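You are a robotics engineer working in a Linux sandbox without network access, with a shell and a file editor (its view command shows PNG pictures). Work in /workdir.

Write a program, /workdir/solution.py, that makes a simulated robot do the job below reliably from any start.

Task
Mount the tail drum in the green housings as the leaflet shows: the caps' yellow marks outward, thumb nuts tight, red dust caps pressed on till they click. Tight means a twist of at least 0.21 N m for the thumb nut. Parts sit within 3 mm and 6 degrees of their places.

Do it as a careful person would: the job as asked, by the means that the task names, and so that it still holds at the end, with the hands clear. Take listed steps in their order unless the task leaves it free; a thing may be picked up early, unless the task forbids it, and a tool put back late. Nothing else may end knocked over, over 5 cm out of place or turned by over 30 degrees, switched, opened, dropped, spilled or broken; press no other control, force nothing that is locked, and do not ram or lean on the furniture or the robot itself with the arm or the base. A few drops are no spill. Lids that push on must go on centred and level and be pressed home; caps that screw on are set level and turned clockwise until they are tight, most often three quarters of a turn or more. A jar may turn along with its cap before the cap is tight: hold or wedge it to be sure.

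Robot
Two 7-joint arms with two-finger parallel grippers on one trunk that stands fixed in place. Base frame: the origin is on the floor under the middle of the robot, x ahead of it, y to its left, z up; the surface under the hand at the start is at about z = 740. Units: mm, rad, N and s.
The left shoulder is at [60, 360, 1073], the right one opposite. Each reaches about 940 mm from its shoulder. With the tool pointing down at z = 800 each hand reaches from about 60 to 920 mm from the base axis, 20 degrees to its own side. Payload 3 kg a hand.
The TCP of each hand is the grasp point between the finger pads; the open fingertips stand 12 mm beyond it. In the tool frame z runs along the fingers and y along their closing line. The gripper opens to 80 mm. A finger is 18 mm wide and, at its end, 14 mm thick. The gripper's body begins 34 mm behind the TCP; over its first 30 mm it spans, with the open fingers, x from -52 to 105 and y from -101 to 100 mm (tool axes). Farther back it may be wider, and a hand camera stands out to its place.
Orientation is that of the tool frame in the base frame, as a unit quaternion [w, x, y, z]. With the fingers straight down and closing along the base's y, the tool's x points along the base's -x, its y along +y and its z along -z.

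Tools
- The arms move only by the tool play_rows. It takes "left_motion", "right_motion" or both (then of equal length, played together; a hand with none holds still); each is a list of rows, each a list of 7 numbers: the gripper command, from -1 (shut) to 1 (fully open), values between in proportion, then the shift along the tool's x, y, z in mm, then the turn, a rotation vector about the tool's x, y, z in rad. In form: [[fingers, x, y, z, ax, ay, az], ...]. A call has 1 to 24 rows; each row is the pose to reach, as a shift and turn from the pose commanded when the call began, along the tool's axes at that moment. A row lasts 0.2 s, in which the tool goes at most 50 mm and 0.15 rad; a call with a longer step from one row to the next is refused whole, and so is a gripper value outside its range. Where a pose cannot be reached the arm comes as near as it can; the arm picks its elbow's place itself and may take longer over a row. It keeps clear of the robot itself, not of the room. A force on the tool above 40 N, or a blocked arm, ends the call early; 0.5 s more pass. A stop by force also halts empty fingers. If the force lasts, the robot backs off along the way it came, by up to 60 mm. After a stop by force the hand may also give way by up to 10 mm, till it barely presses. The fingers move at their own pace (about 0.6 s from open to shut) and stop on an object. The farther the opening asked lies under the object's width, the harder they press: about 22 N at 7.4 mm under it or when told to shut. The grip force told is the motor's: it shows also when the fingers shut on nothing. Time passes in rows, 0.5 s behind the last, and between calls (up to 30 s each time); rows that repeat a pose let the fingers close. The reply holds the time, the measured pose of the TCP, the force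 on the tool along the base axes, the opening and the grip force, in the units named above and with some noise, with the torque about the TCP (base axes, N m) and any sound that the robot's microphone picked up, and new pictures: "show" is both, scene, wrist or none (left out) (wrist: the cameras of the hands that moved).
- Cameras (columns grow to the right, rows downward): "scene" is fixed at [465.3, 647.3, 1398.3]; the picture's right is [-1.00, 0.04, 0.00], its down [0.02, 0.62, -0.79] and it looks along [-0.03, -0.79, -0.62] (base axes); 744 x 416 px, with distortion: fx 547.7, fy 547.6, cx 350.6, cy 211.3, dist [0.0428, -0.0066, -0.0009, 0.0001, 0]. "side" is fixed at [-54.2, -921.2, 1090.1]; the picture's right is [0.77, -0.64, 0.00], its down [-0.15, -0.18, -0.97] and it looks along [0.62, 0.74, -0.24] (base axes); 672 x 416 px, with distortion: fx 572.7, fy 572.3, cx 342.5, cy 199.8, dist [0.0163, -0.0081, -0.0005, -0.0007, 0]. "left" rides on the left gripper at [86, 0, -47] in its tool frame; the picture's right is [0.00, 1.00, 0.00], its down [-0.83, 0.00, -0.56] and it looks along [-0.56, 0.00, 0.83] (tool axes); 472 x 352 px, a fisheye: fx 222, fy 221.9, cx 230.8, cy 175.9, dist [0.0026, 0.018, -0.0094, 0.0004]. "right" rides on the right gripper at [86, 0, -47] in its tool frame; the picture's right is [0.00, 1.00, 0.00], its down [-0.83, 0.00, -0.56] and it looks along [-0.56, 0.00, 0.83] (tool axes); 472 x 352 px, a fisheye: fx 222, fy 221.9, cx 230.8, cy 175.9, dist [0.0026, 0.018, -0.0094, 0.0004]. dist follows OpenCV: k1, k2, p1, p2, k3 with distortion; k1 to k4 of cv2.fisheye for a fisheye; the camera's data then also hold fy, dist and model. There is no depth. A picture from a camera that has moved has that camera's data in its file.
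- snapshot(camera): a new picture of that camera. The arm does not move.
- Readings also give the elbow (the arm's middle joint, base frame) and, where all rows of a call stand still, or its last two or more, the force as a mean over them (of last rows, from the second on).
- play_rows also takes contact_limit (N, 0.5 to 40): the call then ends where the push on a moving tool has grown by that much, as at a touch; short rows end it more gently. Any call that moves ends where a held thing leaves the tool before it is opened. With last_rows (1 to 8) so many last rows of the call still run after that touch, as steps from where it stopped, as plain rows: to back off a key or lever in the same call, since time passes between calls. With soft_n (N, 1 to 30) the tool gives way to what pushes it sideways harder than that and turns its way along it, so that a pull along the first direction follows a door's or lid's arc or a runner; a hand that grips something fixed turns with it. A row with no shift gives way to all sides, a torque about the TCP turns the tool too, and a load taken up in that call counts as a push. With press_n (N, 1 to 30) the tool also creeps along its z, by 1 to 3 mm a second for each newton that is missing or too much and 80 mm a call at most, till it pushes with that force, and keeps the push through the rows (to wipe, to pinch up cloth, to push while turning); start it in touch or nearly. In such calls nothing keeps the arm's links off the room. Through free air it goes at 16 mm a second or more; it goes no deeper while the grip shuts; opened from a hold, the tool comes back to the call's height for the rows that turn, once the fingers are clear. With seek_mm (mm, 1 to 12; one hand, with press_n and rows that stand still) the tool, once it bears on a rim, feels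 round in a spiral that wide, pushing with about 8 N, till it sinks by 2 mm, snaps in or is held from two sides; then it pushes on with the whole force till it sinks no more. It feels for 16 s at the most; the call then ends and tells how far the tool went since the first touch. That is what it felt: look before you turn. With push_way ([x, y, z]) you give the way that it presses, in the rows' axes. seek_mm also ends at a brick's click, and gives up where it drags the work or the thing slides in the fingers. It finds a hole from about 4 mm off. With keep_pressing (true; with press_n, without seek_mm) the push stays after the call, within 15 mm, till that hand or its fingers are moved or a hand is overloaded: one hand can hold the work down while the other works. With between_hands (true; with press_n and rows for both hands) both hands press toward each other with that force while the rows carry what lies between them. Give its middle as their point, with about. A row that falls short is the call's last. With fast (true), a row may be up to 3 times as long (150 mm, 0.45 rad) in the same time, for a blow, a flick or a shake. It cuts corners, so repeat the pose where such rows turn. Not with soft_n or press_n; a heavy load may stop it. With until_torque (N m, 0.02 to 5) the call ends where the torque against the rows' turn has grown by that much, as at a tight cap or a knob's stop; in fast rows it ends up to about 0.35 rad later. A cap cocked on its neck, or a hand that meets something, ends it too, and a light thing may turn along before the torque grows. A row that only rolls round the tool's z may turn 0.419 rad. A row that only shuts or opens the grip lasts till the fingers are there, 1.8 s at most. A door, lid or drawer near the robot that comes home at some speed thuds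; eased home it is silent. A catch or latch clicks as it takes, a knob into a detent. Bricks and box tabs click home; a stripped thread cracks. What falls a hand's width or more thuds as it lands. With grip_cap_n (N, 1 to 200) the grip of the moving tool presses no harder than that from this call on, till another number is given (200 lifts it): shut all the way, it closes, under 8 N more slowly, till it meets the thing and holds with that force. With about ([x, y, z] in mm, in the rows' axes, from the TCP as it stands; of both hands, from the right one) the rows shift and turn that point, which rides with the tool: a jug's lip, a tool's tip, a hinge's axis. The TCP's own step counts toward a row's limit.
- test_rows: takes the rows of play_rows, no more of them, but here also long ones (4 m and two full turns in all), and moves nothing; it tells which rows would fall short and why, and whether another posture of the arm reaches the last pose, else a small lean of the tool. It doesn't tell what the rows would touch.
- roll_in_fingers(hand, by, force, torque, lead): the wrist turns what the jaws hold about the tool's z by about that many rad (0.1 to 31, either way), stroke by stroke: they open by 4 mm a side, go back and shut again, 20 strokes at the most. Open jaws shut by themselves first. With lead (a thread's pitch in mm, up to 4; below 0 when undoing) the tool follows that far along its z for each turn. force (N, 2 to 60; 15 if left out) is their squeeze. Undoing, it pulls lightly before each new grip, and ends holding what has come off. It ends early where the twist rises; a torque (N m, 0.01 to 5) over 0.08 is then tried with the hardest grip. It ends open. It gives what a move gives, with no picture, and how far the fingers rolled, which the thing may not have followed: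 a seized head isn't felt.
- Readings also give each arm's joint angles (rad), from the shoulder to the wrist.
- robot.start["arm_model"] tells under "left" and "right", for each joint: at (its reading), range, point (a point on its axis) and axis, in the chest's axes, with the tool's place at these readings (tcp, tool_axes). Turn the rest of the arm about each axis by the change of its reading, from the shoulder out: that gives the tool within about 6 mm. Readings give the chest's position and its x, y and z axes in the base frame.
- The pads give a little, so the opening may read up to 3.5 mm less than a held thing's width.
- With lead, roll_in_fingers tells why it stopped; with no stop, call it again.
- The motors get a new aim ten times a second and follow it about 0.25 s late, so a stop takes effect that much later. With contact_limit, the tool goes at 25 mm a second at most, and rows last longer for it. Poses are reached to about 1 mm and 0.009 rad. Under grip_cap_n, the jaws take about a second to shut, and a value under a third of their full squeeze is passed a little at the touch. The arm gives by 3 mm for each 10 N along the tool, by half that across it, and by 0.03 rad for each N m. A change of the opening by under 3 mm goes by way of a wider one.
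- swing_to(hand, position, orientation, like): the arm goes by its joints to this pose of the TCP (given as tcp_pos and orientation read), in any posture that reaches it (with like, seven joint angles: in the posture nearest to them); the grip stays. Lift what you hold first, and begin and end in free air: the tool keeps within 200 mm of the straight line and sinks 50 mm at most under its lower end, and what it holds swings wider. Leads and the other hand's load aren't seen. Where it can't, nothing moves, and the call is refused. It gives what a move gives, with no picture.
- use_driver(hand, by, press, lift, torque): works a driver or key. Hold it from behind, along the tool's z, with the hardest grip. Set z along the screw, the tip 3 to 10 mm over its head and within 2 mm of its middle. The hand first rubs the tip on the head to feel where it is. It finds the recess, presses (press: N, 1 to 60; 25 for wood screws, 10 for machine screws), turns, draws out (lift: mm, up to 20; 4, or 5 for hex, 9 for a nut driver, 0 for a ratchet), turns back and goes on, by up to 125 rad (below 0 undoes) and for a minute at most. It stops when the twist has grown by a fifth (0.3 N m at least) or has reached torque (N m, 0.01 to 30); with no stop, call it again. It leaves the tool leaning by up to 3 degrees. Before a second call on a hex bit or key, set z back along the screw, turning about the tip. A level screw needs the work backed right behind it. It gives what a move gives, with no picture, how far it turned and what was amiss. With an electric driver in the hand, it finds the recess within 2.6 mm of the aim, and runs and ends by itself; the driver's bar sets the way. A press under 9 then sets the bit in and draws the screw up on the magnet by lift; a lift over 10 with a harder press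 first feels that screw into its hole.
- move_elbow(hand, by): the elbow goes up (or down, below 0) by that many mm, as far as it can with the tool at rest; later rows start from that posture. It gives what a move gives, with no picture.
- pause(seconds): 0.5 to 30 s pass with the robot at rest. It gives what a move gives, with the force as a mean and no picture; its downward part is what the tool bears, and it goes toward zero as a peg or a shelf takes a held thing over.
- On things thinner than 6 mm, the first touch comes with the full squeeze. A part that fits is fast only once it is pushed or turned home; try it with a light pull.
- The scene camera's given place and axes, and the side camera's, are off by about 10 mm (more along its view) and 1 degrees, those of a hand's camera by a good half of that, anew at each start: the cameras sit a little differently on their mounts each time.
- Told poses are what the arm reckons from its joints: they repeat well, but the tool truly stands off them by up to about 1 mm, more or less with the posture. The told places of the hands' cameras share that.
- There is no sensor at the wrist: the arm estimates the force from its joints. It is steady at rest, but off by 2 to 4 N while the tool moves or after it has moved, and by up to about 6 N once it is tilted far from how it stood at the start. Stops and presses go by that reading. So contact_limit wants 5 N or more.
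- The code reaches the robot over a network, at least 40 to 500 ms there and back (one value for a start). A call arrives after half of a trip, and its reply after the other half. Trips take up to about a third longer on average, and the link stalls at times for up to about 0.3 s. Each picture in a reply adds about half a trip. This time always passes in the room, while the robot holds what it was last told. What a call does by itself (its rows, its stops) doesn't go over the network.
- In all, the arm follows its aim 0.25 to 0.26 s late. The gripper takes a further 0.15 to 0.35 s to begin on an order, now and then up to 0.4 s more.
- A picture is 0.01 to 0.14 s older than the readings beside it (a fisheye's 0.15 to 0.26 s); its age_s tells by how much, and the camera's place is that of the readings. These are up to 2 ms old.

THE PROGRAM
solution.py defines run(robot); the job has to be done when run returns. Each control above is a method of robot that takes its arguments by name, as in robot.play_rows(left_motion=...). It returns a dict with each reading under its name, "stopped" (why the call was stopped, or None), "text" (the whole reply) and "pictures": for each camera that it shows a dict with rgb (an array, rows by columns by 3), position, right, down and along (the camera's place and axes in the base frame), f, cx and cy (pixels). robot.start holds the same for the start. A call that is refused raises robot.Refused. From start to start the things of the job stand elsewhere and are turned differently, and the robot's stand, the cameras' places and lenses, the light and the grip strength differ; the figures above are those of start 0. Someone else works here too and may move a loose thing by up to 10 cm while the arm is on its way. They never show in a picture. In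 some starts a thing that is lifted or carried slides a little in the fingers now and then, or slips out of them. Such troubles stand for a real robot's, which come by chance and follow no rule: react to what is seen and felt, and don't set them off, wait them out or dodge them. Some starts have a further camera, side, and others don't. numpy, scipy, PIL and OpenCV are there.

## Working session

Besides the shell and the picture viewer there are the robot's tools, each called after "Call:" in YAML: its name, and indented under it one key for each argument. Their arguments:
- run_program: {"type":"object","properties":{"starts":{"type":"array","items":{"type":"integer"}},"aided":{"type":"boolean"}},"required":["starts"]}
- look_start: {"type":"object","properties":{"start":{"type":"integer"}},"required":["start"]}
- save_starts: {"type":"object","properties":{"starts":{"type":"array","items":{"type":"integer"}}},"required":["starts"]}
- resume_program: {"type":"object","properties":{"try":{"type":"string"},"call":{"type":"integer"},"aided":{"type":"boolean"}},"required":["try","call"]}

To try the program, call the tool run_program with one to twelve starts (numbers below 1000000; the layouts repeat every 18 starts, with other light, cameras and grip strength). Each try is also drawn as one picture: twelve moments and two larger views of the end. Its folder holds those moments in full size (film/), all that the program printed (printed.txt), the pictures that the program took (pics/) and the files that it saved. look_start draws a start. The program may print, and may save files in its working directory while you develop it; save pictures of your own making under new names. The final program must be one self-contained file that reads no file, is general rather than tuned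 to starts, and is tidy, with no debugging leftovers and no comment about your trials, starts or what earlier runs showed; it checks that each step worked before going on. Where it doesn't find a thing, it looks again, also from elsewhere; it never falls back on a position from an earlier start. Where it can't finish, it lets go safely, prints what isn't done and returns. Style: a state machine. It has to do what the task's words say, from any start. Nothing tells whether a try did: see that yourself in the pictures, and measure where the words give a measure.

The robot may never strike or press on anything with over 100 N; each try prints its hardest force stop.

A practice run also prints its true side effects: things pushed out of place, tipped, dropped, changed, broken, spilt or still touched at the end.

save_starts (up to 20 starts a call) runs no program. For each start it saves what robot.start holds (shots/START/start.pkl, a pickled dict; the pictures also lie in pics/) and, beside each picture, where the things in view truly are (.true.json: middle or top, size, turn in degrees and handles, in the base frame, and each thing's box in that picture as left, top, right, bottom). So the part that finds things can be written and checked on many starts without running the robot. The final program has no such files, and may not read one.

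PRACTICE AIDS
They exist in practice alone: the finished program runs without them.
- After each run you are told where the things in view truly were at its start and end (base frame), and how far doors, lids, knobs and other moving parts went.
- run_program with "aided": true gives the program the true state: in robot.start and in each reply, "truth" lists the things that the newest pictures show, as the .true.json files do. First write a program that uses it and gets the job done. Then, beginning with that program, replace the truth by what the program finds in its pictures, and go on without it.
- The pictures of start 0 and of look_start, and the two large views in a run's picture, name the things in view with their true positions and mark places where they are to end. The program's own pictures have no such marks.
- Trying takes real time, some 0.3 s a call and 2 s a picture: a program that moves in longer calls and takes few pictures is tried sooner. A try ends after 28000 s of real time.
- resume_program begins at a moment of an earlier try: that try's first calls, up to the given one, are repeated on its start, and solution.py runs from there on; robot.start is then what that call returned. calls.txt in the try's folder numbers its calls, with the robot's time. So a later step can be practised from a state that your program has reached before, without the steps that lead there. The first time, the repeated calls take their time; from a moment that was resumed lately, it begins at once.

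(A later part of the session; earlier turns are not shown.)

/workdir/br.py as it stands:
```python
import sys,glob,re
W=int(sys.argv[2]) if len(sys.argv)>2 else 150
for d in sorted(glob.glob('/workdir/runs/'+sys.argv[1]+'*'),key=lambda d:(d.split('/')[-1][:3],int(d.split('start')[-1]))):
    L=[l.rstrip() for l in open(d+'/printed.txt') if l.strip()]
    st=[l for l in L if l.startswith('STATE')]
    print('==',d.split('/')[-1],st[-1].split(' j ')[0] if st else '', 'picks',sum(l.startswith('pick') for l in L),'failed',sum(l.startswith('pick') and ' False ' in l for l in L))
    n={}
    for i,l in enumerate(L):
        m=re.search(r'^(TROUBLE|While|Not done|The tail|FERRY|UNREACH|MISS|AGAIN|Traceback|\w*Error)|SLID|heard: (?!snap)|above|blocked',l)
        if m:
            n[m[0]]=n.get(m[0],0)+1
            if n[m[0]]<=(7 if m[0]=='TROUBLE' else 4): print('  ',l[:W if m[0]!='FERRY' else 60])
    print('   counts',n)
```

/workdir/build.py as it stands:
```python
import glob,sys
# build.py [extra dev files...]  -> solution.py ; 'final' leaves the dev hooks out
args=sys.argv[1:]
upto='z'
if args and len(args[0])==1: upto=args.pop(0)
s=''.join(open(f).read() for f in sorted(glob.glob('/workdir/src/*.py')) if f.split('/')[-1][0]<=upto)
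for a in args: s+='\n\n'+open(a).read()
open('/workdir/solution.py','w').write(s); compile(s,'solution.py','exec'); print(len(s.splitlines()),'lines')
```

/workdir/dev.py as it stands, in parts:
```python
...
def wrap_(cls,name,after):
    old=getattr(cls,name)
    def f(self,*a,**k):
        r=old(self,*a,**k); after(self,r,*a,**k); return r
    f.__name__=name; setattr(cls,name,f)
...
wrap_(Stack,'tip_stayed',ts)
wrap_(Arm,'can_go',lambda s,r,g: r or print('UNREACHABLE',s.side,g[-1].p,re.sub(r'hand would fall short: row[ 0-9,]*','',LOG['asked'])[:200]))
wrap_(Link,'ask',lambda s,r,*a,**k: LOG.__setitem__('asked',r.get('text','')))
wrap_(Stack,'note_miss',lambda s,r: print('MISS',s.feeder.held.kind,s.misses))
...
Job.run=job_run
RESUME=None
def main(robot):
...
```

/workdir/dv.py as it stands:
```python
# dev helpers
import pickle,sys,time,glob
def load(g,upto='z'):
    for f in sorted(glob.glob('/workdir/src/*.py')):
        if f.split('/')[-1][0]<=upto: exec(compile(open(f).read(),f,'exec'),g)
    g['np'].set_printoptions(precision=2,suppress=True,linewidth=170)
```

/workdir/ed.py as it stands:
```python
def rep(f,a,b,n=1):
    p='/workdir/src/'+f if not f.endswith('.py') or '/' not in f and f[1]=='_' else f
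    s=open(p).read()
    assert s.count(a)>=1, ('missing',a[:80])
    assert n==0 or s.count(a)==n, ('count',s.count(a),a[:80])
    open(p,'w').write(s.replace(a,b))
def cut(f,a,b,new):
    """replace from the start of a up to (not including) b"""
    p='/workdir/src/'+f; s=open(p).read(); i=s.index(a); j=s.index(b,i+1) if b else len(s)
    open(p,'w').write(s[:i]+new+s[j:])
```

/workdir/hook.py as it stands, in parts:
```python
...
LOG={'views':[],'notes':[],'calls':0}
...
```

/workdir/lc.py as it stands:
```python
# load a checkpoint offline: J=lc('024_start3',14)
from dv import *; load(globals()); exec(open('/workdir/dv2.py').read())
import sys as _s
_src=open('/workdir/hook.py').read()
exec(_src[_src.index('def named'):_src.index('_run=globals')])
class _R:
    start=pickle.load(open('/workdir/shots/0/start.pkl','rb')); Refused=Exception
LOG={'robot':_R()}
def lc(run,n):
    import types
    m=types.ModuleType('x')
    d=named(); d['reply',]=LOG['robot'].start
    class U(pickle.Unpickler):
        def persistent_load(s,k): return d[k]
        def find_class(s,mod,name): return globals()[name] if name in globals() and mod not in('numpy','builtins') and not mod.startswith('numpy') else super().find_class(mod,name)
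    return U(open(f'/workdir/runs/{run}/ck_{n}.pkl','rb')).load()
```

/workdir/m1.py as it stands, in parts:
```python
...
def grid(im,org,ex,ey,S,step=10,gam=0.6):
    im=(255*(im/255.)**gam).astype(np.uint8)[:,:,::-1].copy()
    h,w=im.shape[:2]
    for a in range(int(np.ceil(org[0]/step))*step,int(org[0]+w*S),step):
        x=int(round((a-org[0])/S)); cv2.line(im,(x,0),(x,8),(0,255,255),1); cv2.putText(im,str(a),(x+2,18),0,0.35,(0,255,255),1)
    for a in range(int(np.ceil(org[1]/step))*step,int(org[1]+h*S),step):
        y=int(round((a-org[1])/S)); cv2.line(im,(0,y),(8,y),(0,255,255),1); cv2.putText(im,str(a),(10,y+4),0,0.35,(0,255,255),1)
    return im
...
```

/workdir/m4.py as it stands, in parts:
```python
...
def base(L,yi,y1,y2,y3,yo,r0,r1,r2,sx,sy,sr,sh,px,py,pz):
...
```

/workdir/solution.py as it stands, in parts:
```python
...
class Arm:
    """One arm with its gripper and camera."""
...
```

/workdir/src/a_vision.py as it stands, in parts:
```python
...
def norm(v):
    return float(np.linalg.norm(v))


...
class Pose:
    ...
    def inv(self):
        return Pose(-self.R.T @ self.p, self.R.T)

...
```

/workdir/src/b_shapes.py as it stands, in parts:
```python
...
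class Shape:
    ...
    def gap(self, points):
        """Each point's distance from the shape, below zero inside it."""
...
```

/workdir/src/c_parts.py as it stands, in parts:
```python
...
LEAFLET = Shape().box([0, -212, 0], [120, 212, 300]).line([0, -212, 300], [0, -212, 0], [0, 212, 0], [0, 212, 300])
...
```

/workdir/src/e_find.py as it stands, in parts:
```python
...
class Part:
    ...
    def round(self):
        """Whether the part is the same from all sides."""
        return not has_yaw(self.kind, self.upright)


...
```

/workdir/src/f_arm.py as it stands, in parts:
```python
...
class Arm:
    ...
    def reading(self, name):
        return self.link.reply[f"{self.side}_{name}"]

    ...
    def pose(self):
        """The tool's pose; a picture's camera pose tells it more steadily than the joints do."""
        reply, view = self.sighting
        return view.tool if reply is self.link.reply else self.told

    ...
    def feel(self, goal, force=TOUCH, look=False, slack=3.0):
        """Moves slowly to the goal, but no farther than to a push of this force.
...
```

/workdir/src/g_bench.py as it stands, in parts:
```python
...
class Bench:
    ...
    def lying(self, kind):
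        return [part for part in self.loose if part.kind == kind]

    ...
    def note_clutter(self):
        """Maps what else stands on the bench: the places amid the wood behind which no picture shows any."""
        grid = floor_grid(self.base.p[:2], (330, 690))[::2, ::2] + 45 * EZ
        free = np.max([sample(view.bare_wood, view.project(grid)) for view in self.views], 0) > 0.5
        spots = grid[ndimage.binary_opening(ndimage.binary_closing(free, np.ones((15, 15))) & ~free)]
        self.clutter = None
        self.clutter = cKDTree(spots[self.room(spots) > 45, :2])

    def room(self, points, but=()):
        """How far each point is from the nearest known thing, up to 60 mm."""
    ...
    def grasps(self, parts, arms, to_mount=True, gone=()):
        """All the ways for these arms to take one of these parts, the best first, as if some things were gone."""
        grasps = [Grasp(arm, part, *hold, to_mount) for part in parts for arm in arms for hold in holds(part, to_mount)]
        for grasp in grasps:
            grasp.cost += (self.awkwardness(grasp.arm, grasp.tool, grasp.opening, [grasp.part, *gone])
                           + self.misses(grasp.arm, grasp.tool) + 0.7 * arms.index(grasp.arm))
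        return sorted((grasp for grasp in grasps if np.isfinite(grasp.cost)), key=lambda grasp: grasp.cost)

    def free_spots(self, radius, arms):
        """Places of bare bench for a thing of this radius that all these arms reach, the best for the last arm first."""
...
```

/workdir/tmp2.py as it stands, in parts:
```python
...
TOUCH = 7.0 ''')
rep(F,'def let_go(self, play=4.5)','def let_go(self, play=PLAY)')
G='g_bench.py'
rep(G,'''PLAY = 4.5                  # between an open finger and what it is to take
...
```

```bash
cd /workdir && python - <<'E'
from ed import *
rep('/workdir/dev.py',"wrap_(Link,'ask'","wrap_(Arm,'swing',lambda s,r,*a: print('   SWING',s.side,s.pose.p,s.reading('joint angles')))\nwrap_(Link,'ask'")
rep('/workdir/dev.py',"r or print('UNREACHABLE',s.side,g[-1].p,re.sub(r'hand would fall short: row[ 0-9,]*','',LOG['asked'])[:200])","r or print('UNREACHABLE',s.side,g[-1].p.round(),re.sub(r'.*hand would fall short: row[ 0-9,]*|\\(1 is at the shoulder\\)','',LOG['asked'])[:200])")
rep('/workdir/dev.py',"RESUME=None","_fe=Arm.feel\ndef feel(s,goal,force=TOUCH,look=False,slack=3.0):\n    v=_fe(s,goal,force,look,slack)\n    if slack==5: print('   pushed short %.1f'%(norm(goal.p-s.pose.p)-2))\n    return v\nArm.feel=feel\nRESUME=None")
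E
python build.py hook.py dev.py && python - <<'E'
exec(open('/workdir/lc.py').read())
import time
H,J,st=lc('026_start19',14); b=H.bench; b.clutter=None; t=time.time(); b.note_clutter(); print(len(b.clutter.data),time.time()-t)
print(b.clutter.data.min(0),b.clutter.data.max(0))
for k in ('spacer','nut'):
    t=time.time(); g=b.grasps(b.lying(k),H.arms); print(k,len(g),g[0].cost,time.time()-t)
print(b.free_spots(13,[H.arms[1]]*2)[:3])
E
```

```text
2283 lines
888 0.5106234550476074
[ 534.07 -678.37] [906.07  11.63]
spacer 8 0.41347708469741634 0.02721118927001953
nut 166 0.014704621266594388 0.4793221950531006
[[ 796.07 -274.37  740.  ]
 [ 784.07 -274.37  740.  ]
 [ 796.07 -262.37  740.  ]]
```

```bash
cd /workdir && python - <<'E'
from ed import *
rep('g_bench.py','''        self.clutter = None
        self.clutter = cKDTree(spots[self.room(spots) > 45, :2])
''','''        if self.leaflet:
            spots = spots[LEAFLET.gap(self.leaflet.inv(spots)) > 90]
        self.clutter = None
        self.clutter = cKDTree(spots[self.room(spots) > 42, :2])
''')
E
python build.py hook.py dev.py && python - <<'E'
exec(open('/workdir/lc.py').read())
for s in (19,20,21,24,26,29,30,31,33,35):
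    H,J,st=lc(f'026_start{s}',14); b=H.bench; b.clutter=None; b.note_clutter(); d=b.clutter.data-b.base.p[:2]
    print(s,len(d),d[d[:,1]>-430].round().tolist()[:6])
b.clutter=cKDTree(np.zeros((0,2))); print(b.room(np.array([[500,0,900.]])))
E
```

```text
2285 lines
19 883 []
20 1420 [[-204.0, 408.0], [-204.0, 414.0], [-204.0, 420.0], [-204.0, 426.0], [-204.0, 432.0], [-204.0, 438.0]]
21 1188 [[-288.0, 48.0], [-288.0, 174.0], [-288.0, 180.0], [-288.0, 186.0], [-282.0, 42.0], [-282.0, 48.0]]
24 1003 [[-288.0, 168.0], [-288.0, 174.0], [-288.0, 180.0], [-288.0, 186.0], [-288.0, 192.0], [-282.0, 162.0]]
26 914 []
29 907 []
30 929 [[-288.0, 216.0], [-288.0, 222.0], [-282.0, 210.0], [-282.0, 216.0], [-282.0, 222.0], [-282.0, 228.0]]
31 981 [[-204.0, 642.0], [-198.0, 636.0], [-198.0, 642.0], [-198.0, 648.0], [-192.0, 636.0], [-192.0, 642.0]]
33 1250 [[-288.0, 48.0], [-288.0, 168.0], [-288.0, 174.0], [-288.0, 180.0], [-288.0, 186.0], [-288.0, 192.0]]
35 940 []
[60.]
```

```bash
cd /workdir && python - <<'E'
from ed import *
rep('g_bench.py','''        spots = grid[ndimage.binary_opening(ndimage.binary_closing(free, np.ones((15, 15))) & ~free)]
''','''        patches = ndimage.label(free)[0]
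        top = ndimage.binary_closing(patches == np.bincount(patches[free], minlength=1).argmax(), np.ones((15, 15)))
        spots = grid[ndimage.binary_opening(top & ~free)]
''')
E
python build.py hook.py dev.py && python - <<'E'
exec(open('/workdir/lc.py').read())
for s in (19,20,21,24,26,29,30,31,33,35):
    H,J,st=lc(f'026_start{s}',14); b=H.bench; b.clutter=None; b.note_clutter(); d=b.clutter.data-b.base.p[:2]
    print(s,len(d),d[d[:,1]>-430].round().tolist()[:6])
E
```

```text
2287 lines
19 531 []
20 571 []
21 566 []
24 583 []
26 538 []
29 559 []
30 584 []
31 580 []
33 593 []
35 563 []
```

Call:
run_program:
  starts: [40,43,45,46,50,52,36,41,42,47]
  aided: true

```text
start 40: the program ran to its end; ended at 2633 s after 632 calls; force stops 0; side effects: none; picture: runs/027_start40/film.png
truly, at the start (base frame, mm): tail drum middle [514.0, 255.0, 768.0], turned -93.0 degrees; drum shaft middle [400.0, -90.0, 768.0], turned -90.0 degrees; brass spacer middle [477.0, 114.0, 753.0], turned 161.0 degrees; ball bearing middle [423.0, 139.0, 760.0], turned 6.0 degrees; end disc middle [360.0, 156.0, 779.0], turned -118.0 degrees; housing cap middle [625.0, 191.0, 763.0], turned 121.0 degrees; brass spacer middle [357.0, -353.0, 753.0], turned 36.0 degrees; ball bearing middle [574.0, -281.0, 760.0], turned 101.0 degrees; end disc middle [429.0, -318.0, 780.0], turned -119.0 degrees; housing cap middle [585.0, -392.0, 763.0], turned -9.0 degrees; dust cap middle [463.0, -108.0, 748.0], turned 86.0 degrees; thumb nut middle [686.0, 289.0, 747.0], turned 75.0 degrees; thumb nut middle [334.0, 97.0, 747.0], turned 95.0 degrees; dust cap middle [738.0, -310.0, 748.0], turned 83.0 degrees; thumb nut middle [336.0, -245.0, 747.0], turned 12.0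 degrees; thumb nut middle [661.0, -102.0, 747.0], turned -95.0 degrees
truly, at the end (base frame, mm): tail drum middle [556.0, -30.0, 783.0], turned -91.0 degrees; drum shaft middle [556.0, -30.0, 783.0], turned 89.0 degrees; brass spacer middle [555.0, -81.0, 783.0], turned -91.0 degrees; ball bearing middle [555.0, -102.0, 784.0], turned -91.0 degrees; end disc middle [558.0, 53.0, 783.0], turned -91.0 degrees; housing cap middle [558.0, 45.0, 807.0], turned 89.0 degrees; brass spacer middle [557.0, 20.0, 783.0], turned -91.0 degrees; ball bearing middle [557.0, 41.0, 784.0], turned -91.0 degrees; end disc middle [555.0, -114.0, 783.0], turned -91.0 degrees; housing cap middle [555.0, -107.0, 807.0], turned -91.0 degrees; dust cap middle [555.0, -107.0, 828.0], turned 101.0 degrees; thumb nut middle [512.0, 46.0, 813.0], turned 10.0 degrees; thumb nut middle [604.0, 45.0, 813.0], turned 28.0 degrees; dust cap middle [558.0, 45.0, 828.0], turned 125.0 degrees; thumb nut middle [509.0, -106.0, 813.0], turned 7.0 degrees; thumb nut middle [601.0, -107.0, 813.0], turned 15.0 degrees

start 43: the program ran to its end; ended at 1629 s after 516 calls; force stops 0; side effects: none; picture: runs/027_start43/film.png
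truly, at the start (base frame, mm): tail drum middle [381.0, 14.0, 786.0], turned -97.0 degrees; drum shaft middle [362.0, -145.0, 768.0], turned -97.0 degrees; brass spacer middle [615.0, 83.0, 753.0], turned -111.0 degrees; ball bearing middle [336.0, 273.0, 760.0], turned 154.0 degrees; end disc middle [410.0, 145.0, 780.0], turned -90.0 degrees; housing cap middle [420.0, 97.0, 763.0], turned -89.0 degrees; brass spacer middle [597.0, -415.0, 753.0], turned 15.0 degrees; ball bearing middle [340.0, -362.0, 760.0], turned 81.0 degrees; end disc middle [410.0, -405.0, 780.0], turned -90.0 degrees; housing cap middle [537.0, -305.0, 763.0], turned -32.0 degrees; dust cap middle [449.0, 9.0, 748.0], turned 111.0 degrees; thumb nut middle [562.0, 188.0, 747.0], turned 116.0 degrees; thumb nut middle [538.0, 269.0, 747.0], turned 155.0 degrees; dust cap middle [345.0, -267.0, 748.0], turned -171.0 degrees; thumb nut middle [438.0, -475.0, 747.0], turned 65.0 degrees; thumb nut middle [675.0, -117.0, 747.0], turned -10.0 degrees
truly, at the end (base frame, mm): tail drum middle [559.0, -79.0, 783.0], turned -90.0 degrees; drum shaft middle [559.0, -79.0, 783.0], turned 90.0 degrees; brass spacer middle [559.0, -130.0, 783.0], turned -90.0 degrees; ball bearing middle [559.0, -151.0, 784.0], turned -90.0 degrees; end disc middle [559.0, 4.0, 783.0], turned -90.0 degrees; housing cap middle [560.0, -155.0, 807.0], turned -90.0 degrees; brass spacer middle [559.0, -29.0, 783.0], turned -90.0 degrees; ball bearing middle [559.0, -8.0, 784.0], turned -90.0 degrees; end disc middle [559.0, -163.0, 784.0], turned -90.0 degrees; housing cap middle [559.0, -3.0, 807.0], turned 90.0 degrees; dust cap middle [560.0, -155.0, 828.0], turned 64.0 degrees; thumb nut middle [513.0, -4.0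, 813.0], turned 64.0 degrees; thumb nut middle [605.0, -4.0, 813.0], turned 104.0 degrees; dust cap middle [559.0, -3.0, 828.0], turned -143.0 degrees; thumb nut middle [605.0, -156.0, 813.0], turned 59.0 degrees; thumb nut middle [513.0, -156.0, 813.0], turned 60.0 degrees

start 45: the program ran to its end; ended at 1872 s after 569 calls; force stops 0; side effects: none; picture: runs/027_start45/film.png
truly, at the start (base frame, mm): tail drum middle [525.0, 301.0, 768.0], turned 67.0 degrees; drum shaft middle [426.0, -72.0, 768.0], turned -91.0 degrees; brass spacer middle [645.0, 259.0, 753.0], turned -90.0 degrees; ball bearing middle [359.0, 343.0, 760.0], turned 174.0 degrees; end disc middle [410.0, 167.0, 780.0], turned -82.0 degrees; housing cap middle [528.0, 173.0, 763.0], turned 130.0 degrees; brass spacer middle [426.0, -438.0, 753.0], turned -142.0 degrees; ball bearing middle [428.0, -203.0, 760.0], turned -78.0 degrees; end disc middle [354.0, -371.0, 780.0], turned -103.0 degrees; housing cap middle [327.0, -170.0, 763.0], turned -174.0 degrees; dust cap middle [333.0, 256.0, 748.0], turned 103.0 degrees; thumb nut middle [674.0, 307.0, 747.0], turned -29.0 degrees; thumb nut middle [669.0, 126.0, 747.0], turned 61.0 degrees; dust cap middle [397.0, -401.0, 748.0], turned 88.0 degrees; thumb nut middle [606.0, -193.0, 747.0], turned 121.0 degrees; thumb nut middle [669.0, -184.0, 747.0], turned -83.0 degrees
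truly, at the end (base frame, mm): tail drum middle [558.0, -29.0, 783.0], turned 90.0 degrees; drum shaft middle [558.0, -30.0, 783.0], turned 90.0 degrees; brass spacer middle [558.0, -80.0, 783.0], turned 90.0 degrees; ball bearing middle [558.0, 42.0, 784.0], turned -90.0 degrees; end disc middle [558.0, 54.0, 783.0], turned -90.0 degrees; housing cap middle [558.0, -105.0, 807.0], turned -90.0 degrees; brass spacer middle [558.0, 21.0, 783.0], turned -90.0 degrees; ball bearing middle [558.0, -101.0, 784.0], turned 90.0 degrees; end disc middle [558.0, -113.0, 784.0], turned -90.0 degrees; housing cap middle [558.0, 47.0, 807.0], turned 90.0 degrees; dust cap middle [558.0, -105.0, 828.0], turned 43.0 degrees; thumb nut middle [512.0, 46.0, 813.0], turned -95.0 degrees; thumb nut middle [604.0, 46.0, 813.0], turned -45.0 degrees; dust cap middle [558.0, 47.0, 828.0], turned -135.0 degrees; thumb nut middle [512.0, -106.0, 813.0], turned 113.0 degrees; thumb nut middle [604.0, -106.0, 813.0], turned -11.0 degrees

start 46: the program ran to its end; ended at 1557 s after 516 calls; force stops 0; side effects: none; picture: runs/027_start46/film.png
truly, at the start (base frame, mm): tail drum middle [411.0, 145.0, 786.0], turned -94.0 degrees; drum shaft middle [400.0, -15.0, 768.0], turned -94.0 degrees; brass spacer middle [372.0, 322.0, 753.0], turned 134.0 degrees; ball bearing middle [506.0, 360.0, 760.0], turned 104.0 degrees; end disc middle [400.0, 226.0, 780.0], turned -99.0 degrees; housing cap middle [608.0, 303.0, 763.0], turned 157.0 degrees; brass spacer middle [519.0, -358.0, 753.0], turned 7.0 degrees; ball bearing middle [494.0, -164.0, 760.0], turned -59.0 degrees; end disc middle [354.0, -294.0, 780.0], turned -92.0 degrees; housing cap middle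 [427.0, -366.0, 763.0], turned 95.0 degrees; dust cap middle [532.0, 236.0, 748.0], turned 140.0 degrees; thumb nut middle [347.0, 335.0, 747.0], turned -154.0 degrees; thumb nut middle [675.0, 186.0, 747.0], turned 138.0 degrees; dust cap middle [328.0, -39.0, 748.0], turned 122.0 degrees; thumb nut middle [604.0, -305.0, 747.0], turned 158.0 degrees; thumb nut middle [662.0, 5.0, 747.0], turned 102.0 degrees
truly, at the end (base frame, mm): tail drum middle [559.0, 20.0, 783.0], turned -90.0 degrees; drum shaft middle [558.0, 20.0, 783.0], turned 90.0 degrees; brass spacer middle [559.0, 71.0, 783.0], turned -90.0 degrees; ball bearing middle [559.0, 92.0, 784.0], turned -90.0 degrees; end disc middle [559.0, 103.0, 783.0], turned -90.0 degrees; housing cap middle [559.0, 96.0, 807.0], turned 90.0 degrees; brass spacer middle [558.0, -31.0, 783.0], turned 90.0 degrees; ball bearing middle [558.0, -51.0, 784.0], turned 90.0 degrees; end disc middle [558.0, -63.0, 783.0], turned -90.0 degrees; housing cap middle [559.0, -55.0, 807.0], turned -90.0 degrees; dust cap middle [559.0, 96.0, 828.0], turned 110.0 degrees; thumb nut middle [512.0, -56.0, 813.0], turned 135.0 degrees; thumb nut middle [513.0, 96.0, 813.0], turned 32.0 degrees; dust cap middle [559.0, -55.0, 828.0], turned 123.0 degrees; thumb nut middle [605.0, 96.0, 813.0], turned -175.0 degrees; thumb nut middle [604.0, -56.0, 813.0], turned 145.0 degrees

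start 50: the program ran to its end; ended at 2185 s after 531 calls; force stops 0; side effects: none; picture: runs/027_start50/film.png
truly, at the start (base frame, mm): tail drum middle [367.0, 45.0, 786.0], turned -84.0 degrees; drum shaft middle [383.0, -115.0, 768.0], turned -84.0 degrees; brass spacer middle [548.0, 262.0, 753.0], turned -178.0 degrees; ball bearing middle [413.0, 237.0, 760.0], turned -28.0 degrees; end disc middle [348.0, 138.0, 780.0], turned -91.0 degrees; housing cap middle [528.0, 141.0, 763.0], turned -109.0 degrees; brass spacer middle [536.0, -454.0, 753.0], turned -149.0 degrees; ball bearing middle [287.0, -36.0, 760.0], turned 111.0 degrees; end disc middle [350.0, -349.0, 780.0], turned -100.0 degrees; housing cap middle [499.0, -318.0, 763.0], turned 68.0 degrees; dust cap middle [611.0, 56.0, 748.0], turned 16.0 degrees; thumb nut middle [291.0, 65.0, 747.0], turned 154.0 degrees; thumb nut middle [329.0, 303.0, 747.0], turned -129.0 degrees; dust cap middle [272.0, -78.0, 748.0], turned -107.0 degrees; thumb nut middle [337.0, -418.0, 747.0], turned -61.0 degrees; thumb nut middle [281.0, -254.0, 747.0], turned -18.0 degrees
truly, at the end (base frame, mm): tail drum middle [506.0, -78.0, 783.0], turned -91.0 degrees; drum shaft middle [506.0, -79.0, 783.0], turned 89.0 degrees; brass spacer middle [507.0, -28.0, 783.0], turned 89.0 degrees; ball bearing middle [505.0, -150.0, 784.0], turned 89.0 degrees; end disc middle [507.0, 4.0, 783.0], turned -91.0 degrees; housing cap middle [507.0, -3.0, 807.0], turned 89.0 degrees; brass spacer middle [505.0, -129.0, 783.0], turned 89.0 degrees; ball bearing middle [507.0, -8.0, 784.0], turned -91.0 degrees; end disc middle [505.0, -162.0, 783.0], turned -91.0 degrees; housing cap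 middle [506.0, -154.0, 807.0], turned -91.0 degrees; dust cap middle [506.0, -154.0, 828.0], turned 102.0 degrees; thumb nut middle [461.0, -3.0, 813.0], turned 168.0 degrees; thumb nut middle [551.0, -156.0, 813.0], turned 180.0 degrees; dust cap middle [507.0, -3.0, 828.0], turned -92.0 degrees; thumb nut middle [459.0, -155.0, 813.0], turned -40.0 degrees; thumb nut middle [553.0, -4.0, 813.0], turned -9.0 degrees

start 52: the program ran to its end; ended at 1756 s after 503 calls; force stops 0; side effects: none; picture: runs/027_start52/film.png
truly, at the start (base frame, mm): tail drum middle [380.0, 129.0, 786.0], turned -91.0 degrees; drum shaft middle [377.0, -31.0, 768.0], turned -91.0 degrees; brass spacer middle [343.0, 376.0, 753.0], turned -45.0 degrees; ball bearing middle [522.0, 284.0, 760.0], turned -151.0 degrees; end disc middle [430.0, 277.0, 780.0], turned -79.0 degrees; housing cap middle [577.0, 374.0, 763.0], turned 46.0 degrees; brass spacer middle [542.0, -345.0, 753.0], turned -28.0 degrees; ball bearing middle [366.0, -181.0, 760.0], turned 12.0 degrees; end disc middle [521.0, -265.0, 780.0], turned -66.0 degrees; housing cap middle [680.0, -302.0, 763.0], turned 81.0 degrees; dust cap middle [467.0, -10.0, 748.0], turned -7.0 degrees; thumb nut middle [668.0, 144.0, 747.0], turned -64.0 degrees; thumb nut middle [565.0, 178.0, 747.0], turned -21.0 degrees; dust cap middle [708.0, 69.0, 748.0], turned 132.0 degrees; thumb nut middle [417.0, -345.0, 747.0], turned 91.0 degrees; thumb nut middle [721.0, -223.0, 747.0], turned -65.0 degrees
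truly, at the end (base frame, mm): tail drum middle [559.0, 21.0, 783.0], turned -90.0 degrees; drum shaft middle [559.0, 19.0, 783.0], turned 90.0 degrees; brass spacer middle [559.0, 71.0, 783.0], turned 90.0 degrees; ball bearing middle [558.0, 91.0, 784.0], turned 90.0 degrees; end disc middle [558.0, 103.0, 783.0], turned -90.0 degrees; housing cap middle [558.0, 96.0, 807.0], turned 90.0 degrees; brass spacer middle [559.0, -30.0, 783.0], turned -90.0 degrees; ball bearing middle [560.0, -52.0, 784.0], turned -90.0 degrees; end disc middle [559.0, -64.0, 783.0], turned -90.0 degrees; housing cap middle [560.0, -56.0, 807.0], turned -89.0 degrees; dust cap middle [560.0, -56.0, 828.0], turned -52.0 degrees; thumb nut middle [604.0, 96.0, 813.0], turned -38.0 degrees; thumb nut middle [512.0, 95.0, 813.0], turned -55.0 degrees; dust cap middle [558.0, 96.0, 828.0], turned 28.0 degrees; thumb nut middle [606.0, -56.0, 813.0], turned -144.0 degrees; thumb nut middle [514.0, -57.0, 813.0], turned -56.0 degrees

start 36: the program ran to its end; ended at 1474 s after 461 calls; force stops 0; side effects: none; picture: runs/027_start36/film.png
truly, at the start (base frame, mm): tail drum middle [415.0, -58.0, 786.0], turned -93.0 degrees; drum shaft middle [408.0, -218.0, 768.0], turned -93.0 degrees; brass spacer middle [476.0, 193.0, 753.0], turned -19.0 degrees; ball bearing middle [320.0, -119.0, 760.0], turned 147.0 degrees; end disc middle [396.0, 107.0, 780.0], turned -85.0 degrees; housing cap middle [602.0, 172.0, 763.0], turned 97.0 degrees; brass spacer middle [603.0, -478.0, 753.0], turned 124.0 degrees; ball bearing middle [497.0, -475.0, 760.0], turned -78.0 degrees; end disc middle [383.0, -445.0, 780.0], turned -77.0 degrees; housing cap middle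 [700.0, -442.0, 763.0], turned 166.0 degrees; dust cap middle [326.0, 173.0, 748.0], turned 107.0 degrees; thumb nut middle [426.0, 36.0, 747.0], turned -176.0 degrees; thumb nut middle [588.0, 34.0, 747.0], turned -27.0 degrees; dust cap middle [669.0, -208.0, 748.0], turned -77.0 degrees; thumb nut middle [556.0, -302.0, 747.0], turned -168.0 degrees; thumb nut middle [490.0, -380.0, 747.0], turned 74.0 degrees
truly, at the end (base frame, mm): tail drum middle [558.0, -130.0, 783.0], turned -90.0 degrees; drum shaft middle [558.0, -128.0, 783.0], turned 90.0 degrees; brass spacer middle [558.0, -180.0, 783.0], turned 90.0 degrees; ball bearing middle [557.0, -58.0, 784.0], turned -90.0 degrees; end disc middle [557.0, -46.0, 784.0], turned -90.0 degrees; housing cap middle [557.0, -54.0, 807.0], turned 90.0 degrees; brass spacer middle [557.0, -79.0, 783.0], turned 90.0 degrees; ball bearing middle [558.0, -200.0, 784.0], turned -90.0 degrees; end disc middle [558.0, -212.0, 783.0], turned -90.0 degrees; housing cap middle [558.0, -205.0, 807.0], turned -89.0 degrees; dust cap middle [557.0, -54.0, 828.0], turned 93.0 degrees; thumb nut middle [603.0, -53.0, 813.0], turned 170.0 degrees; thumb nut middle [511.0, -53.0, 813.0], turned -57.0 degrees; dust cap middle [558.0, -205.0, 828.0], turned -1.0 degrees; thumb nut middle [604.0, -205.0, 813.0], turned -159.0 degrees; thumb nut middle [512.0, -205.0, 813.0], turned 96.0 degrees

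start 41: the program ran to its end; ended at 1560 s after 526 calls; force stops 0; side effects: none; picture: runs/027_start41/film.png
truly, at the start (base frame, mm): tail drum middle [531.0, 256.0, 768.0], turned -23.0 degrees; drum shaft middle [369.0, -44.0, 768.0], turned -94.0 degrees; brass spacer middle [416.0, 201.0, 753.0], turned -119.0 degrees; ball bearing middle [456.0, 111.0, 760.0], turned -12.0 degrees; end disc middle [410.0, 245.0, 780.0], turned -90.0 degrees; housing cap middle [640.0, 218.0, 763.0], turned 170.0 degrees; brass spacer middle [687.0, -182.0, 753.0], turned 75.0 degrees; ball bearing middle [354.0, -386.0, 760.0], turned -54.0 degrees; end disc middle [419.0, -295.0, 780.0], turned -96.0 degrees; housing cap middle [526.0, -195.0, 763.0], turned 159.0 degrees; dust cap middle [483.0, 222.0, 748.0], turned -114.0 degrees; thumb nut middle [347.0, 377.0, 747.0], turned -33.0 degrees; thumb nut middle [672.0, 7.0, 747.0], turned -60.0 degrees; dust cap middle [623.0, -177.0, 748.0], turned 131.0 degrees; thumb nut middle [612.0, -254.0, 747.0], turned -85.0 degrees; thumb nut middle [690.0, -112.0, 747.0], turned 178.0 degrees
truly, at the end (base frame, mm): tail drum middle [560.0, 20.0, 783.0], turned -90.0 degrees; drum shaft middle [560.0, 21.0, 783.0], turned 90.0 degrees; brass spacer middle [560.0, 71.0, 783.0], turned 90.0 degrees; ball bearing middle [560.0, -51.0, 784.0], turned -90.0 degrees; end disc middle [560.0, 103.0, 784.0], turned -90.0 degrees; housing cap middle [561.0, 96.0, 807.0], turned 90.0 degrees; brass spacer middle [560.0, -31.0, 783.0], turned -90.0 degrees; ball bearing middle [560.0, 91.0, 784.0], turned 90.0 degrees; end disc middle [560.0, -63.0, 784.0], turned -90.0 degrees; housing cap middle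 [561.0, -55.0, 807.0], turned -90.0 degrees; dust cap middle [561.0, 96.0, 828.0], turned -145.0 degrees; thumb nut middle [514.0, -56.0, 813.0], turned -97.0 degrees; thumb nut middle [606.0, -56.0, 813.0], turned -17.0 degrees; dust cap middle [561.0, -55.0, 828.0], turned 167.0 degrees; thumb nut middle [514.0, 96.0, 813.0], turned -77.0 degrees; thumb nut middle [606.0, 96.0, 813.0], turned -110.0 degrees

start 42: the program ran to its end; ended at 527 s after 281 calls; force stops 0; side effects: tail drum is still touched; picture: runs/027_start42/film.png
truly, at the start (base frame, mm): tail drum middle [638.0, 288.0, 768.0], turned -80.0 degrees; drum shaft middle [363.0, 57.0, 768.0], turned -84.0 degrees; brass spacer middle [433.0, 223.0, 753.0], turned -154.0 degrees; ball bearing middle [556.0, 449.0, 760.0], turned 40.0 degrees; end disc middle [376.0, 331.0, 780.0], turned -91.0 degrees; housing cap middle [279.0, 357.0, 763.0], turned -180.0 degrees; brass spacer middle [310.0, -111.0, 753.0], turned 147.0 degrees; ball bearing middle [270.0, -9.0, 760.0], turned 65.0 degrees; end disc middle [334.0, -268.0, 780.0], turned -112.0 degrees; housing cap middle [469.0, -163.0, 763.0], turned -1.0 degrees; dust cap middle [484.0, 250.0, 748.0], turned 7.0 degrees; thumb nut middle [484.0, 290.0, 747.0], turned -169.0 degrees; thumb nut middle [636.0, 76.0, 747.0], turned 29.0 degrees; dust cap middle [623.0, -75.0, 748.0], turned -4.0 degrees; thumb nut middle [531.0, -157.0, 747.0], turned -7.0 degrees; thumb nut middle [622.0, 24.0, 747.0], turned 99.0 degrees
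truly, at the end (base frame, mm): tail drum middle [643.0, 356.0, 836.0], turned -60.0 degrees; drum shaft middle [642.0, 357.0, 835.0], turned 120.0 degrees; brass spacer middle [617.0, 400.0, 835.0], turned 120.0 degrees; ball bearing middle [531.0, 504.0, 760.0], turned -4.0 degrees; end disc middle [376.0, 331.0, 780.0], turned -91.0 degrees; housing cap middle [279.0, 357.0, 763.0], turned -180.0 degrees; brass spacer middle [671.0, 306.0, 835.0], turned -60.0 degrees; ball bearing middle [607.0, 417.0, 835.0], turned -60.0 degrees; end disc middle [334.0, -268.0, 780.0], turned -112.0 degrees; housing cap middle [469.0, -163.0, 763.0], turned -1.0 degrees; dust cap middle [484.0, 250.0, 748.0], turned 7.0 degrees; thumb nut middle [484.0, 290.0, 747.0], turned -169.0 degrees; thumb nut middle [636.0, 76.0, 747.0], turned 29.0 degrees; dust cap middle [623.0, -75.0, 748.0], turned -4.0 degrees; thumb nut middle [531.0, -157.0, 747.0], turned -7.0 degrees; thumb nut middle [622.0, 24.0, 747.0], turned 99.0 degrees

start 47: the program ran to its end; ended at 1822 s after 524 calls; force stops 0; side effects: none; picture: runs/027_start47/film.png
truly, at the start (base frame, mm): tail drum middle [411.0, 219.0, 768.0], turned -100.0 degrees; drum shaft middle [343.0, -162.0, 768.0], turned -87.0 degrees; brass spacer middle [602.0, 221.0, 753.0], turned -24.0 degrees; ball bearing middle [593.0, 129.0, 760.0], turned -105.0 degrees; end disc middle [353.0, 74.0, 780.0], turned -91.0 degrees; housing cap middle [487.0, 75.0, 763.0], turned 102.0 degrees; brass spacer middle [375.0, -301.0, 753.0], turned 37.0 degrees; ball bearing middle [285.0, -482.0, 760.0], turned 66.0 degrees; end disc middle [355.0, -442.0, 780.0], turned -92.0 degrees; housing cap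 middle [477.0, -403.0, 763.0], turned 166.0 degrees; dust cap middle [371.0, 228.0, 748.0], turned 84.0 degrees; thumb nut middle [350.0, 232.0, 747.0], turned -30.0 degrees; thumb nut middle [522.0, 225.0, 747.0], turned -144.0 degrees; dust cap middle [454.0, -271.0, 748.0], turned 44.0 degrees; thumb nut middle [627.0, -110.0, 747.0], turned -108.0 degrees; thumb nut middle [289.0, -327.0, 747.0], turned -131.0 degrees
truly, at the end (base frame, mm): tail drum middle [508.0, -131.0, 783.0], turned -90.0 degrees; drum shaft middle [509.0, -129.0, 783.0], turned 90.0 degrees; brass spacer middle [508.0, -80.0, 783.0], turned -89.0 degrees; ball bearing middle [509.0, -201.0, 784.0], turned 90.0 degrees; end disc middle [508.0, -46.0, 784.0], turned -90.0 degrees; housing cap middle [509.0, -54.0, 807.0], turned 90.0 degrees; brass spacer middle [509.0, -181.0, 783.0], turned -90.0 degrees; ball bearing middle [508.0, -59.0, 784.0], turned -90.0 degrees; end disc middle [509.0, -213.0, 783.0], turned -90.0 degrees; housing cap middle [509.0, -206.0, 807.0], turned -90.0 degrees; dust cap middle [509.0, -54.0, 828.0], turned 69.0 degrees; thumb nut middle [554.0, -54.0, 813.0], turned -97.0 degrees; thumb nut middle [462.0, -54.0, 813.0], turned 166.0 degrees; dust cap middle [509.0, -206.0, 828.0], turned 43.0 degrees; thumb nut middle [463.0, -206.0, 813.0], turned -56.0 degrees; thumb nut middle [555.0, -206.0, 813.0], turned -108.0 degrees
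```

```bash
cd /workdir && python br.py 027 140 | grep -v FERRY
```

```text
== 027_start36 STATE FINISH t1469 call 456 picks 18 failed 1
      hold v28 drum SLID [ 0.75 -0.    6.44] firm [0.38 0.06 4.68] free [0.39 0.08 4.65] ax [-0.    0.03 -0.62] 0.70
   TROUBLE While putting on the spacers and bearings: the spacer slipped out of the fingers. t126 call 58 views 40
   AGAIN spacer [470.3  186.71 753.02] -> (array([474.76, 193.39, 753.05]), array([-0.95,  0.32,  0.  ]), 0.48)
   UNREACHABLE right [ 559. -206.  875.] (row 13: joint 2, 7 at its end ; short by 1.0 mm and 1.518 rad; another posture of the arm reaches the
   UNREACHABLE right [ 559. -206.  875.] (row 13: joint 2, 7 at its end ; short by 2.0 mm and 1.501 rad; another posture of the arm reaches the
   UNREACHABLE left [ 380.  450. 1010.] (row 13: joint 2, 7 at its end ; short by 18.0 mm and 2.374 rad; another posture of the arm reaches the
   UNREACHABLE left [ 380.  450. 1010.] (row 13: joint 2, 7 at its end ; short by 18.0 mm and 2.374 rad; another posture of the arm reaches the
   The tail drum is mounted.
== 027_start40 STATE FINISH t2627 call 625 picks 19 failed 0
   TROUBLE While fitting the end discs: the left bearing does not go in against its lip. t335 call 183 views 85
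   TROUBLE While fitting the end discs: the left bearing does not go in against its lip. t379 call 210 views 97
   UNREACHABLE left [559.  44. 874.] (row 13: joint 7 at its end ; short by 0.0 mm and 1.309 rad; another posture of the arm reaches the last p
   UNREACHABLE left [559.  44. 874.] (row 13: joint 2, 7 at its end ; short by 2.0 mm and 1.309 rad; another posture of the arm reaches the las
   TROUBLE While fitting and tightening the thumb nuts: the left far nut does not come tight. t1303 call 392 views 154
   TROUBLE While fitting and tightening the thumb nuts: the right far nut does not come tight. t2144 call 504 views 191
   TROUBLE While fitting and tightening the thumb nuts: the right far nut does not come tight. t2391 call 540 views 207
      hold v229 dust cap SLID [0.18 0.   6.97] firm [-0.14  1.05 -0.16] free [-1.96  0.9   0.87] ax [-4.08  0.01  0.15] 0.69
   The tail drum is mounted.
== 027_start41 STATE FINISH t1554 call 519 picks 20 failed 0
   TROUBLE While putting on the spacers and bearings: the spacer slipped out of the fingers. t214 call 105 views 49
   MISS bearing 1
   UNREACHABLE left [560.  96. 875.] (row 13: joint 2, 7 at its end ; short by 8.0 mm and 1.361 rad; another posture of the arm reaches the las
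   UNREACHABLE left [560.  96. 875.] (row 12: joint 7 at its end ; short by 0.0 mm and 1.361 rad; another posture of the arm reaches the last p
   UNREACHABLE right [560. -56. 874.] (row 13: joint 2, 7 at its end ; short by 1.0 mm and 1.326 rad; another posture of the arm reaches the la
   UNREACHABLE right [560. -56. 874.] (row 13: joint 7 at its end ; short by 0.0 mm and 1.326 rad; another posture of the arm reaches the last 
   TROUBLE While fitting and tightening the thumb nuts: the nut slipped out of the fingers. t587 call 328 views 128
      hold v138 nut SLID [-0.06  0.    8.77] firm [-0.18  0.77  2.04] free [-0.99  0.72  2.47] ax [0.2 0.  0. ] 0.69
      hold v178 dust cap SLID [ 1.16 -0.    6.43] firm [0.1 0.4 3.6] free [0.69 0.49 3.21] ax [16.76  0.    2.45] 0.58
   The tail drum is mounted.
== 027_start42 STATE FINISH t492 call 267 picks 28 failed 21
   TROUBLE While taking up the drum: the spacer slipped out of the fingers. t67 call 23 views 28
      [57 t139] play_rows stopped in row 19 (left hand): the held thing left the tool ['heard: thud']
   TROUBLE While taking up the drum: the bearing slipped out of the fingers. t141 call 58 views 41
   AGAIN bearing [ 582.02 -413.37  760.02] -> (array([ 559.99, -498.59,  759.99]), array([-0.,  1., -0.]), 0.39)
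   AGAIN bearing [ 559.99 -498.59  759.99] -> None
   TROUBLE While putting on the spacers and bearings: a bearing is not where it was. t404 call 189 views 96
   AGAIN bearing [705.77 -69.22 760.03] -> None
   TROUBLE While putting on the spacers and bearings: a bearing is not where it was. t430 call 201 views 104
   TROUBLE While putting on the spacers and bearings: no bearing is seen within reach. t445 call 208 views 109
   UNREACHABLE right [233. 373. 760.] (row 11: the arm would meet the other arm; short by 21.0 mm and 0.105 rad; another posture of the arm rea
   UNREACHABLE right [233. 373. 760.] (row 12: the arm would meet the other arm; short by 51.0 mm and 0.244 rad; another posture of the arm rea
   UNREACHABLE right [233. 373. 760.] (row 10: the arm would meet the other arm; short by 40.0 mm and 0.14 rad; another posture of the arm reac
   UNREACHABLE right [233. 373. 760.] (row 19: the arm would meet the other arm; short by 5.0 mm and 0.017 rad; another posture of the arm reac
   TROUBLE While putting on the spacers and bearings: no bearing could be taken. t469 call 238 views 114
   TROUBLE While putting on the spacers and bearings: no bearing could be taken. t492 call 267 views 119
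   Not done: putting on the spacers and bearings; setting the drum into the housings; fitting the end discs; fitting the caps; fitting and tigh
== 027_start43 STATE FINISH t1622 call 509 picks 23 failed 2
      hold v47 spacer SLID [ 0.31 -0.    1.9 ] firm [-0.02  1.04  0.18] free [-0.05  1.05  0.19] ax [0.   0.01 0.06] 0.67
      hold v58 spacer SLID [-0.98  0.    2.58] firm [0.23 0.99 0.22] free [0.66 1.03 0.04] ax [-0.   -0.01  0.09] 0.65
   UNREACHABLE right [560.  -3. 874.] (row 13: joint 7 at its end ; short by 0.0 mm and 1.292 rad; another posture of the arm reaches the last 
   UNREACHABLE right [560.  -3. 874.] (row 13: joint 7 at its end ; short by 1.0 mm and 1.309 rad; another posture of the arm reaches the last 
   UNREACHABLE right [419.  98. 768.] (row 13: joint 7 at its end ; short by 7.0 mm and 1.187 rad; another posture of the arm reaches the last 
   UNREACHABLE right [419.  98. 768.] (row 12: joint 2, 7 at its end ; short by 5.0 mm and 1.187 rad; another posture of the arm reaches the la
      hold v161 dust cap SLID [0.14 0.   7.56] firm [-0.05  1.64 -0.23] free [-0.2   1.67 -0.14] ax [-5.29 -0.01  0.19] 0.63
   The tail drum is mounted.
== 027_start45 STATE FINISH t1864 call 562 picks 19 failed 0
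   TROUBLE While putting on the spacers and bearings: the spacer slipped out of the fingers. t232 call 107 views 49
   MISS spacer 1
   MISS bearing 1
   MISS bearing 1
   TROUBLE While setting the drum into the housings: the drum is not seen on its seat. t508 call 260 views 120
      hold v145 cap SLID [-1.29 -0.   27.59] firm [-0.33  0.71  5.54] free [-0.29  0.69  5.65] ax [0.67 0.   0.  ] 0.64
   UNREACHABLE left [560.  47. 875.] (row 12: joint 7 at its end ; short by 8.0 mm and 1.326 rad; another posture of the arm reaches the last p
   UNREACHABLE left [560.  47. 875.] (row 23: joint 7 at its end ; short by 1.0 mm and 1.326 rad; another posture of the arm reaches the last p
   UNREACHABLE right [ 561. -104.  875.] (row 13: joint 2, 7 at its end ; short by 2.0 mm and 1.361 rad; another posture of the arm reaches the
   UNREACHABLE right [ 561. -104.  875.] (row 13: joint 7 at its end ; short by 1.0 mm and 1.379 rad; another posture of the arm reaches the la
      hold v155 nut SLID [ 0.02 -0.    8.33] firm [-0.05  0.55  3.25] free [-0.26  0.54  3.37] ax [-1.55  0.01  0.01] 0.79
      hold v189 dust cap SLID [-0.66 -0.    6.7 ] firm [-0.09  0.43  0.21] free [-1.47  0.3   1.06] ax [16.3  -0.    2.39] 0.56
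   The tail drum is mounted.
== 027_start46 STATE FINISH t1551 call 509 picks 22 failed 2
      hold v28 spacer SLID [-0.16  0.    5.1 ] firm [-0.06  0.83 -0.52] free [-0.18  0.86 -0.45] ax [ 0.   -0.    0.01] 0.51
   UNREACHABLE left [559.  96. 875.] (row 13: joint 2, 7 at its end ; short by 8.0 mm and 1.361 rad; another posture of the arm reaches the las
   UNREACHABLE left [559.  96. 875.] (row 12: joint 7 at its end ; short by 0.0 mm and 1.361 rad; another posture of the arm reaches the last p
   UNREACHABLE right [559. -55. 874.] (row 13: joint 2, 7 at its end ; short by 1.0 mm and 1.326 rad; another posture of the arm reaches the la
   UNREACHABLE right [559. -55. 874.] (row 13: joint 7 at its end ; short by 0.0 mm and 1.344 rad; another posture of the arm reaches the last 
   AGAIN nut [345.66 335.93 747.65] -> (array([370.47, 381.42, 747.7 ]), array([ 0., -0.,  1.]), 0.61)
      hold v158 dust cap SLID [1.71 0.   7.49] firm [-0.17  1.47  0.54] free [-2.51  1.36  2.17] ax [-2.99 -0.01  0.08] 0.79
   The tail drum is mounted.
== 027_start47 STATE FINISH t1815 call 519 picks 23 failed 1
   AGAIN shaft [ 342.91 -162.54  767.91] -> (array([ 341.1 , -162.29,  767.86]), array([-0.05,  1.  ,  0.  ]), 0.57)
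      hold v59 spacer SLID [0.33 0.   6.64] firm [0.09 0.06 1.68] free [0.17 0.08 1.63] ax [-0.   -0.01  0.12] 0.73
      hold v98 disc SLID [-1.    0.   26.29] firm [0.03 0.17 5.23] free [0.61 0.24 4.42] ax [-0.   -0.   -0.02] 0.83
   UNREACHABLE left [511. -54. 875.] (row 13: joint 7 at its end ; short by 1.0 mm and 1.169 rad; another posture of the arm reaches the last p
   UNREACHABLE left [511. -54. 875.] (row 13: joint 7 at its end ; short by 0.0 mm and 1.169 rad; another posture of the arm reaches the last p
   UNREACHABLE right [ 509. -206.  874.] (row 13: joint 2, 7 at its end ; short by 2.0 mm and 1.431 rad; another posture of the arm reaches the
   UNREACHABLE right [ 509. -206.  874.] (row 13: joint 7 at its end ; short by 0.0 mm and 1.431 rad; another posture of the arm reaches the la
   TROUBLE While fitting and tightening the thumb nuts: the nut slipped out of the fingers. t1180 call 382 views 132
      hold v142 nut SLID [-0.79  0.    8.07] firm [-0.2   0.16  3.74] free [-1.08  0.17  4.31] ax [0.17 0.   0.  ] 0.67
   The tail drum is mounted.
== 027_start50 STATE FINISH t2179 call 524 picks 18 failed 0
      hold v31 spacer SLID [-0.3  -0.    3.66] firm [ 0.43  0.98 -0.33] free [ 1.31  1.   -0.79] ax [ 0.01  0.   -0.  ] 0.60
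      hold v34 drum SLID [-0.27  0.    1.87] firm [0.09 0.49 2.29] free [0.1  0.5  2.29] ax [ 0.    0.01 -0.15] 0.64
      hold v48 spacer SLID [1.56 0.   2.41] firm [0.2  1.   0.13] free [0.43 1.02 0.04] ax [-0.    0.    0.03] 0.75
      hold v56 spacer SLID [1.29 0.   2.77] firm [-0.04  0.9   0.74] free [-0.09  0.92  0.76] ax [-0.    0.    0.61] 0.74
   UNREACHABLE left [509.  -4. 874.] (row 13: joint 2, 7 at its end ; short by 1.0 mm and 1.187 rad; another posture of the arm reaches the las
   UNREACHABLE left [509.  -4. 874.] (row 13: joint 7 at its end ; short by 0.0 mm and 1.187 rad; another posture of the arm reaches the last p
   UNREACHABLE right [ 509. -155.  898.] (row 15: joint 2, 7 at its end ; short by 3.0 mm and 0.75 rad; another posture of the arm reaches the 
   UNREACHABLE right [ 509. -155.  898.] (row 14: joint 2, 7 at its end ; short by 3.0 mm and 0.873 rad; another posture of the arm reaches the
   TROUBLE While fitting and tightening the thumb nuts: the right near nut does not come tight. t1507 call 401 views 139
   The tail drum is mounted.
== 027_start52 STATE FINISH t1747 call 496 picks 20 failed 0
   UNREACHABLE right [561. -55. 897.] (row 14: joint 7 at its end ; short by 4.0 mm and 0.96 rad; another posture of the arm reaches the last p
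   UNREACHABLE right [561. -55. 897.] (row 14: joint 2, 7 at its end ; short by 5.0 mm and 0.838 rad; another posture of the arm reaches the la
   UNREACHABLE right [561. -55. 874.] (row 13: joint 2, 7 at its end ; short by 1.0 mm and 1.326 rad; another posture of the arm reaches the la
   UNREACHABLE right [561. -55. 874.] (row 13: joint 7 at its end ; short by 0.0 mm and 1.326 rad; another posture of the arm reaches the last 
   The tail drum is mounted.
```

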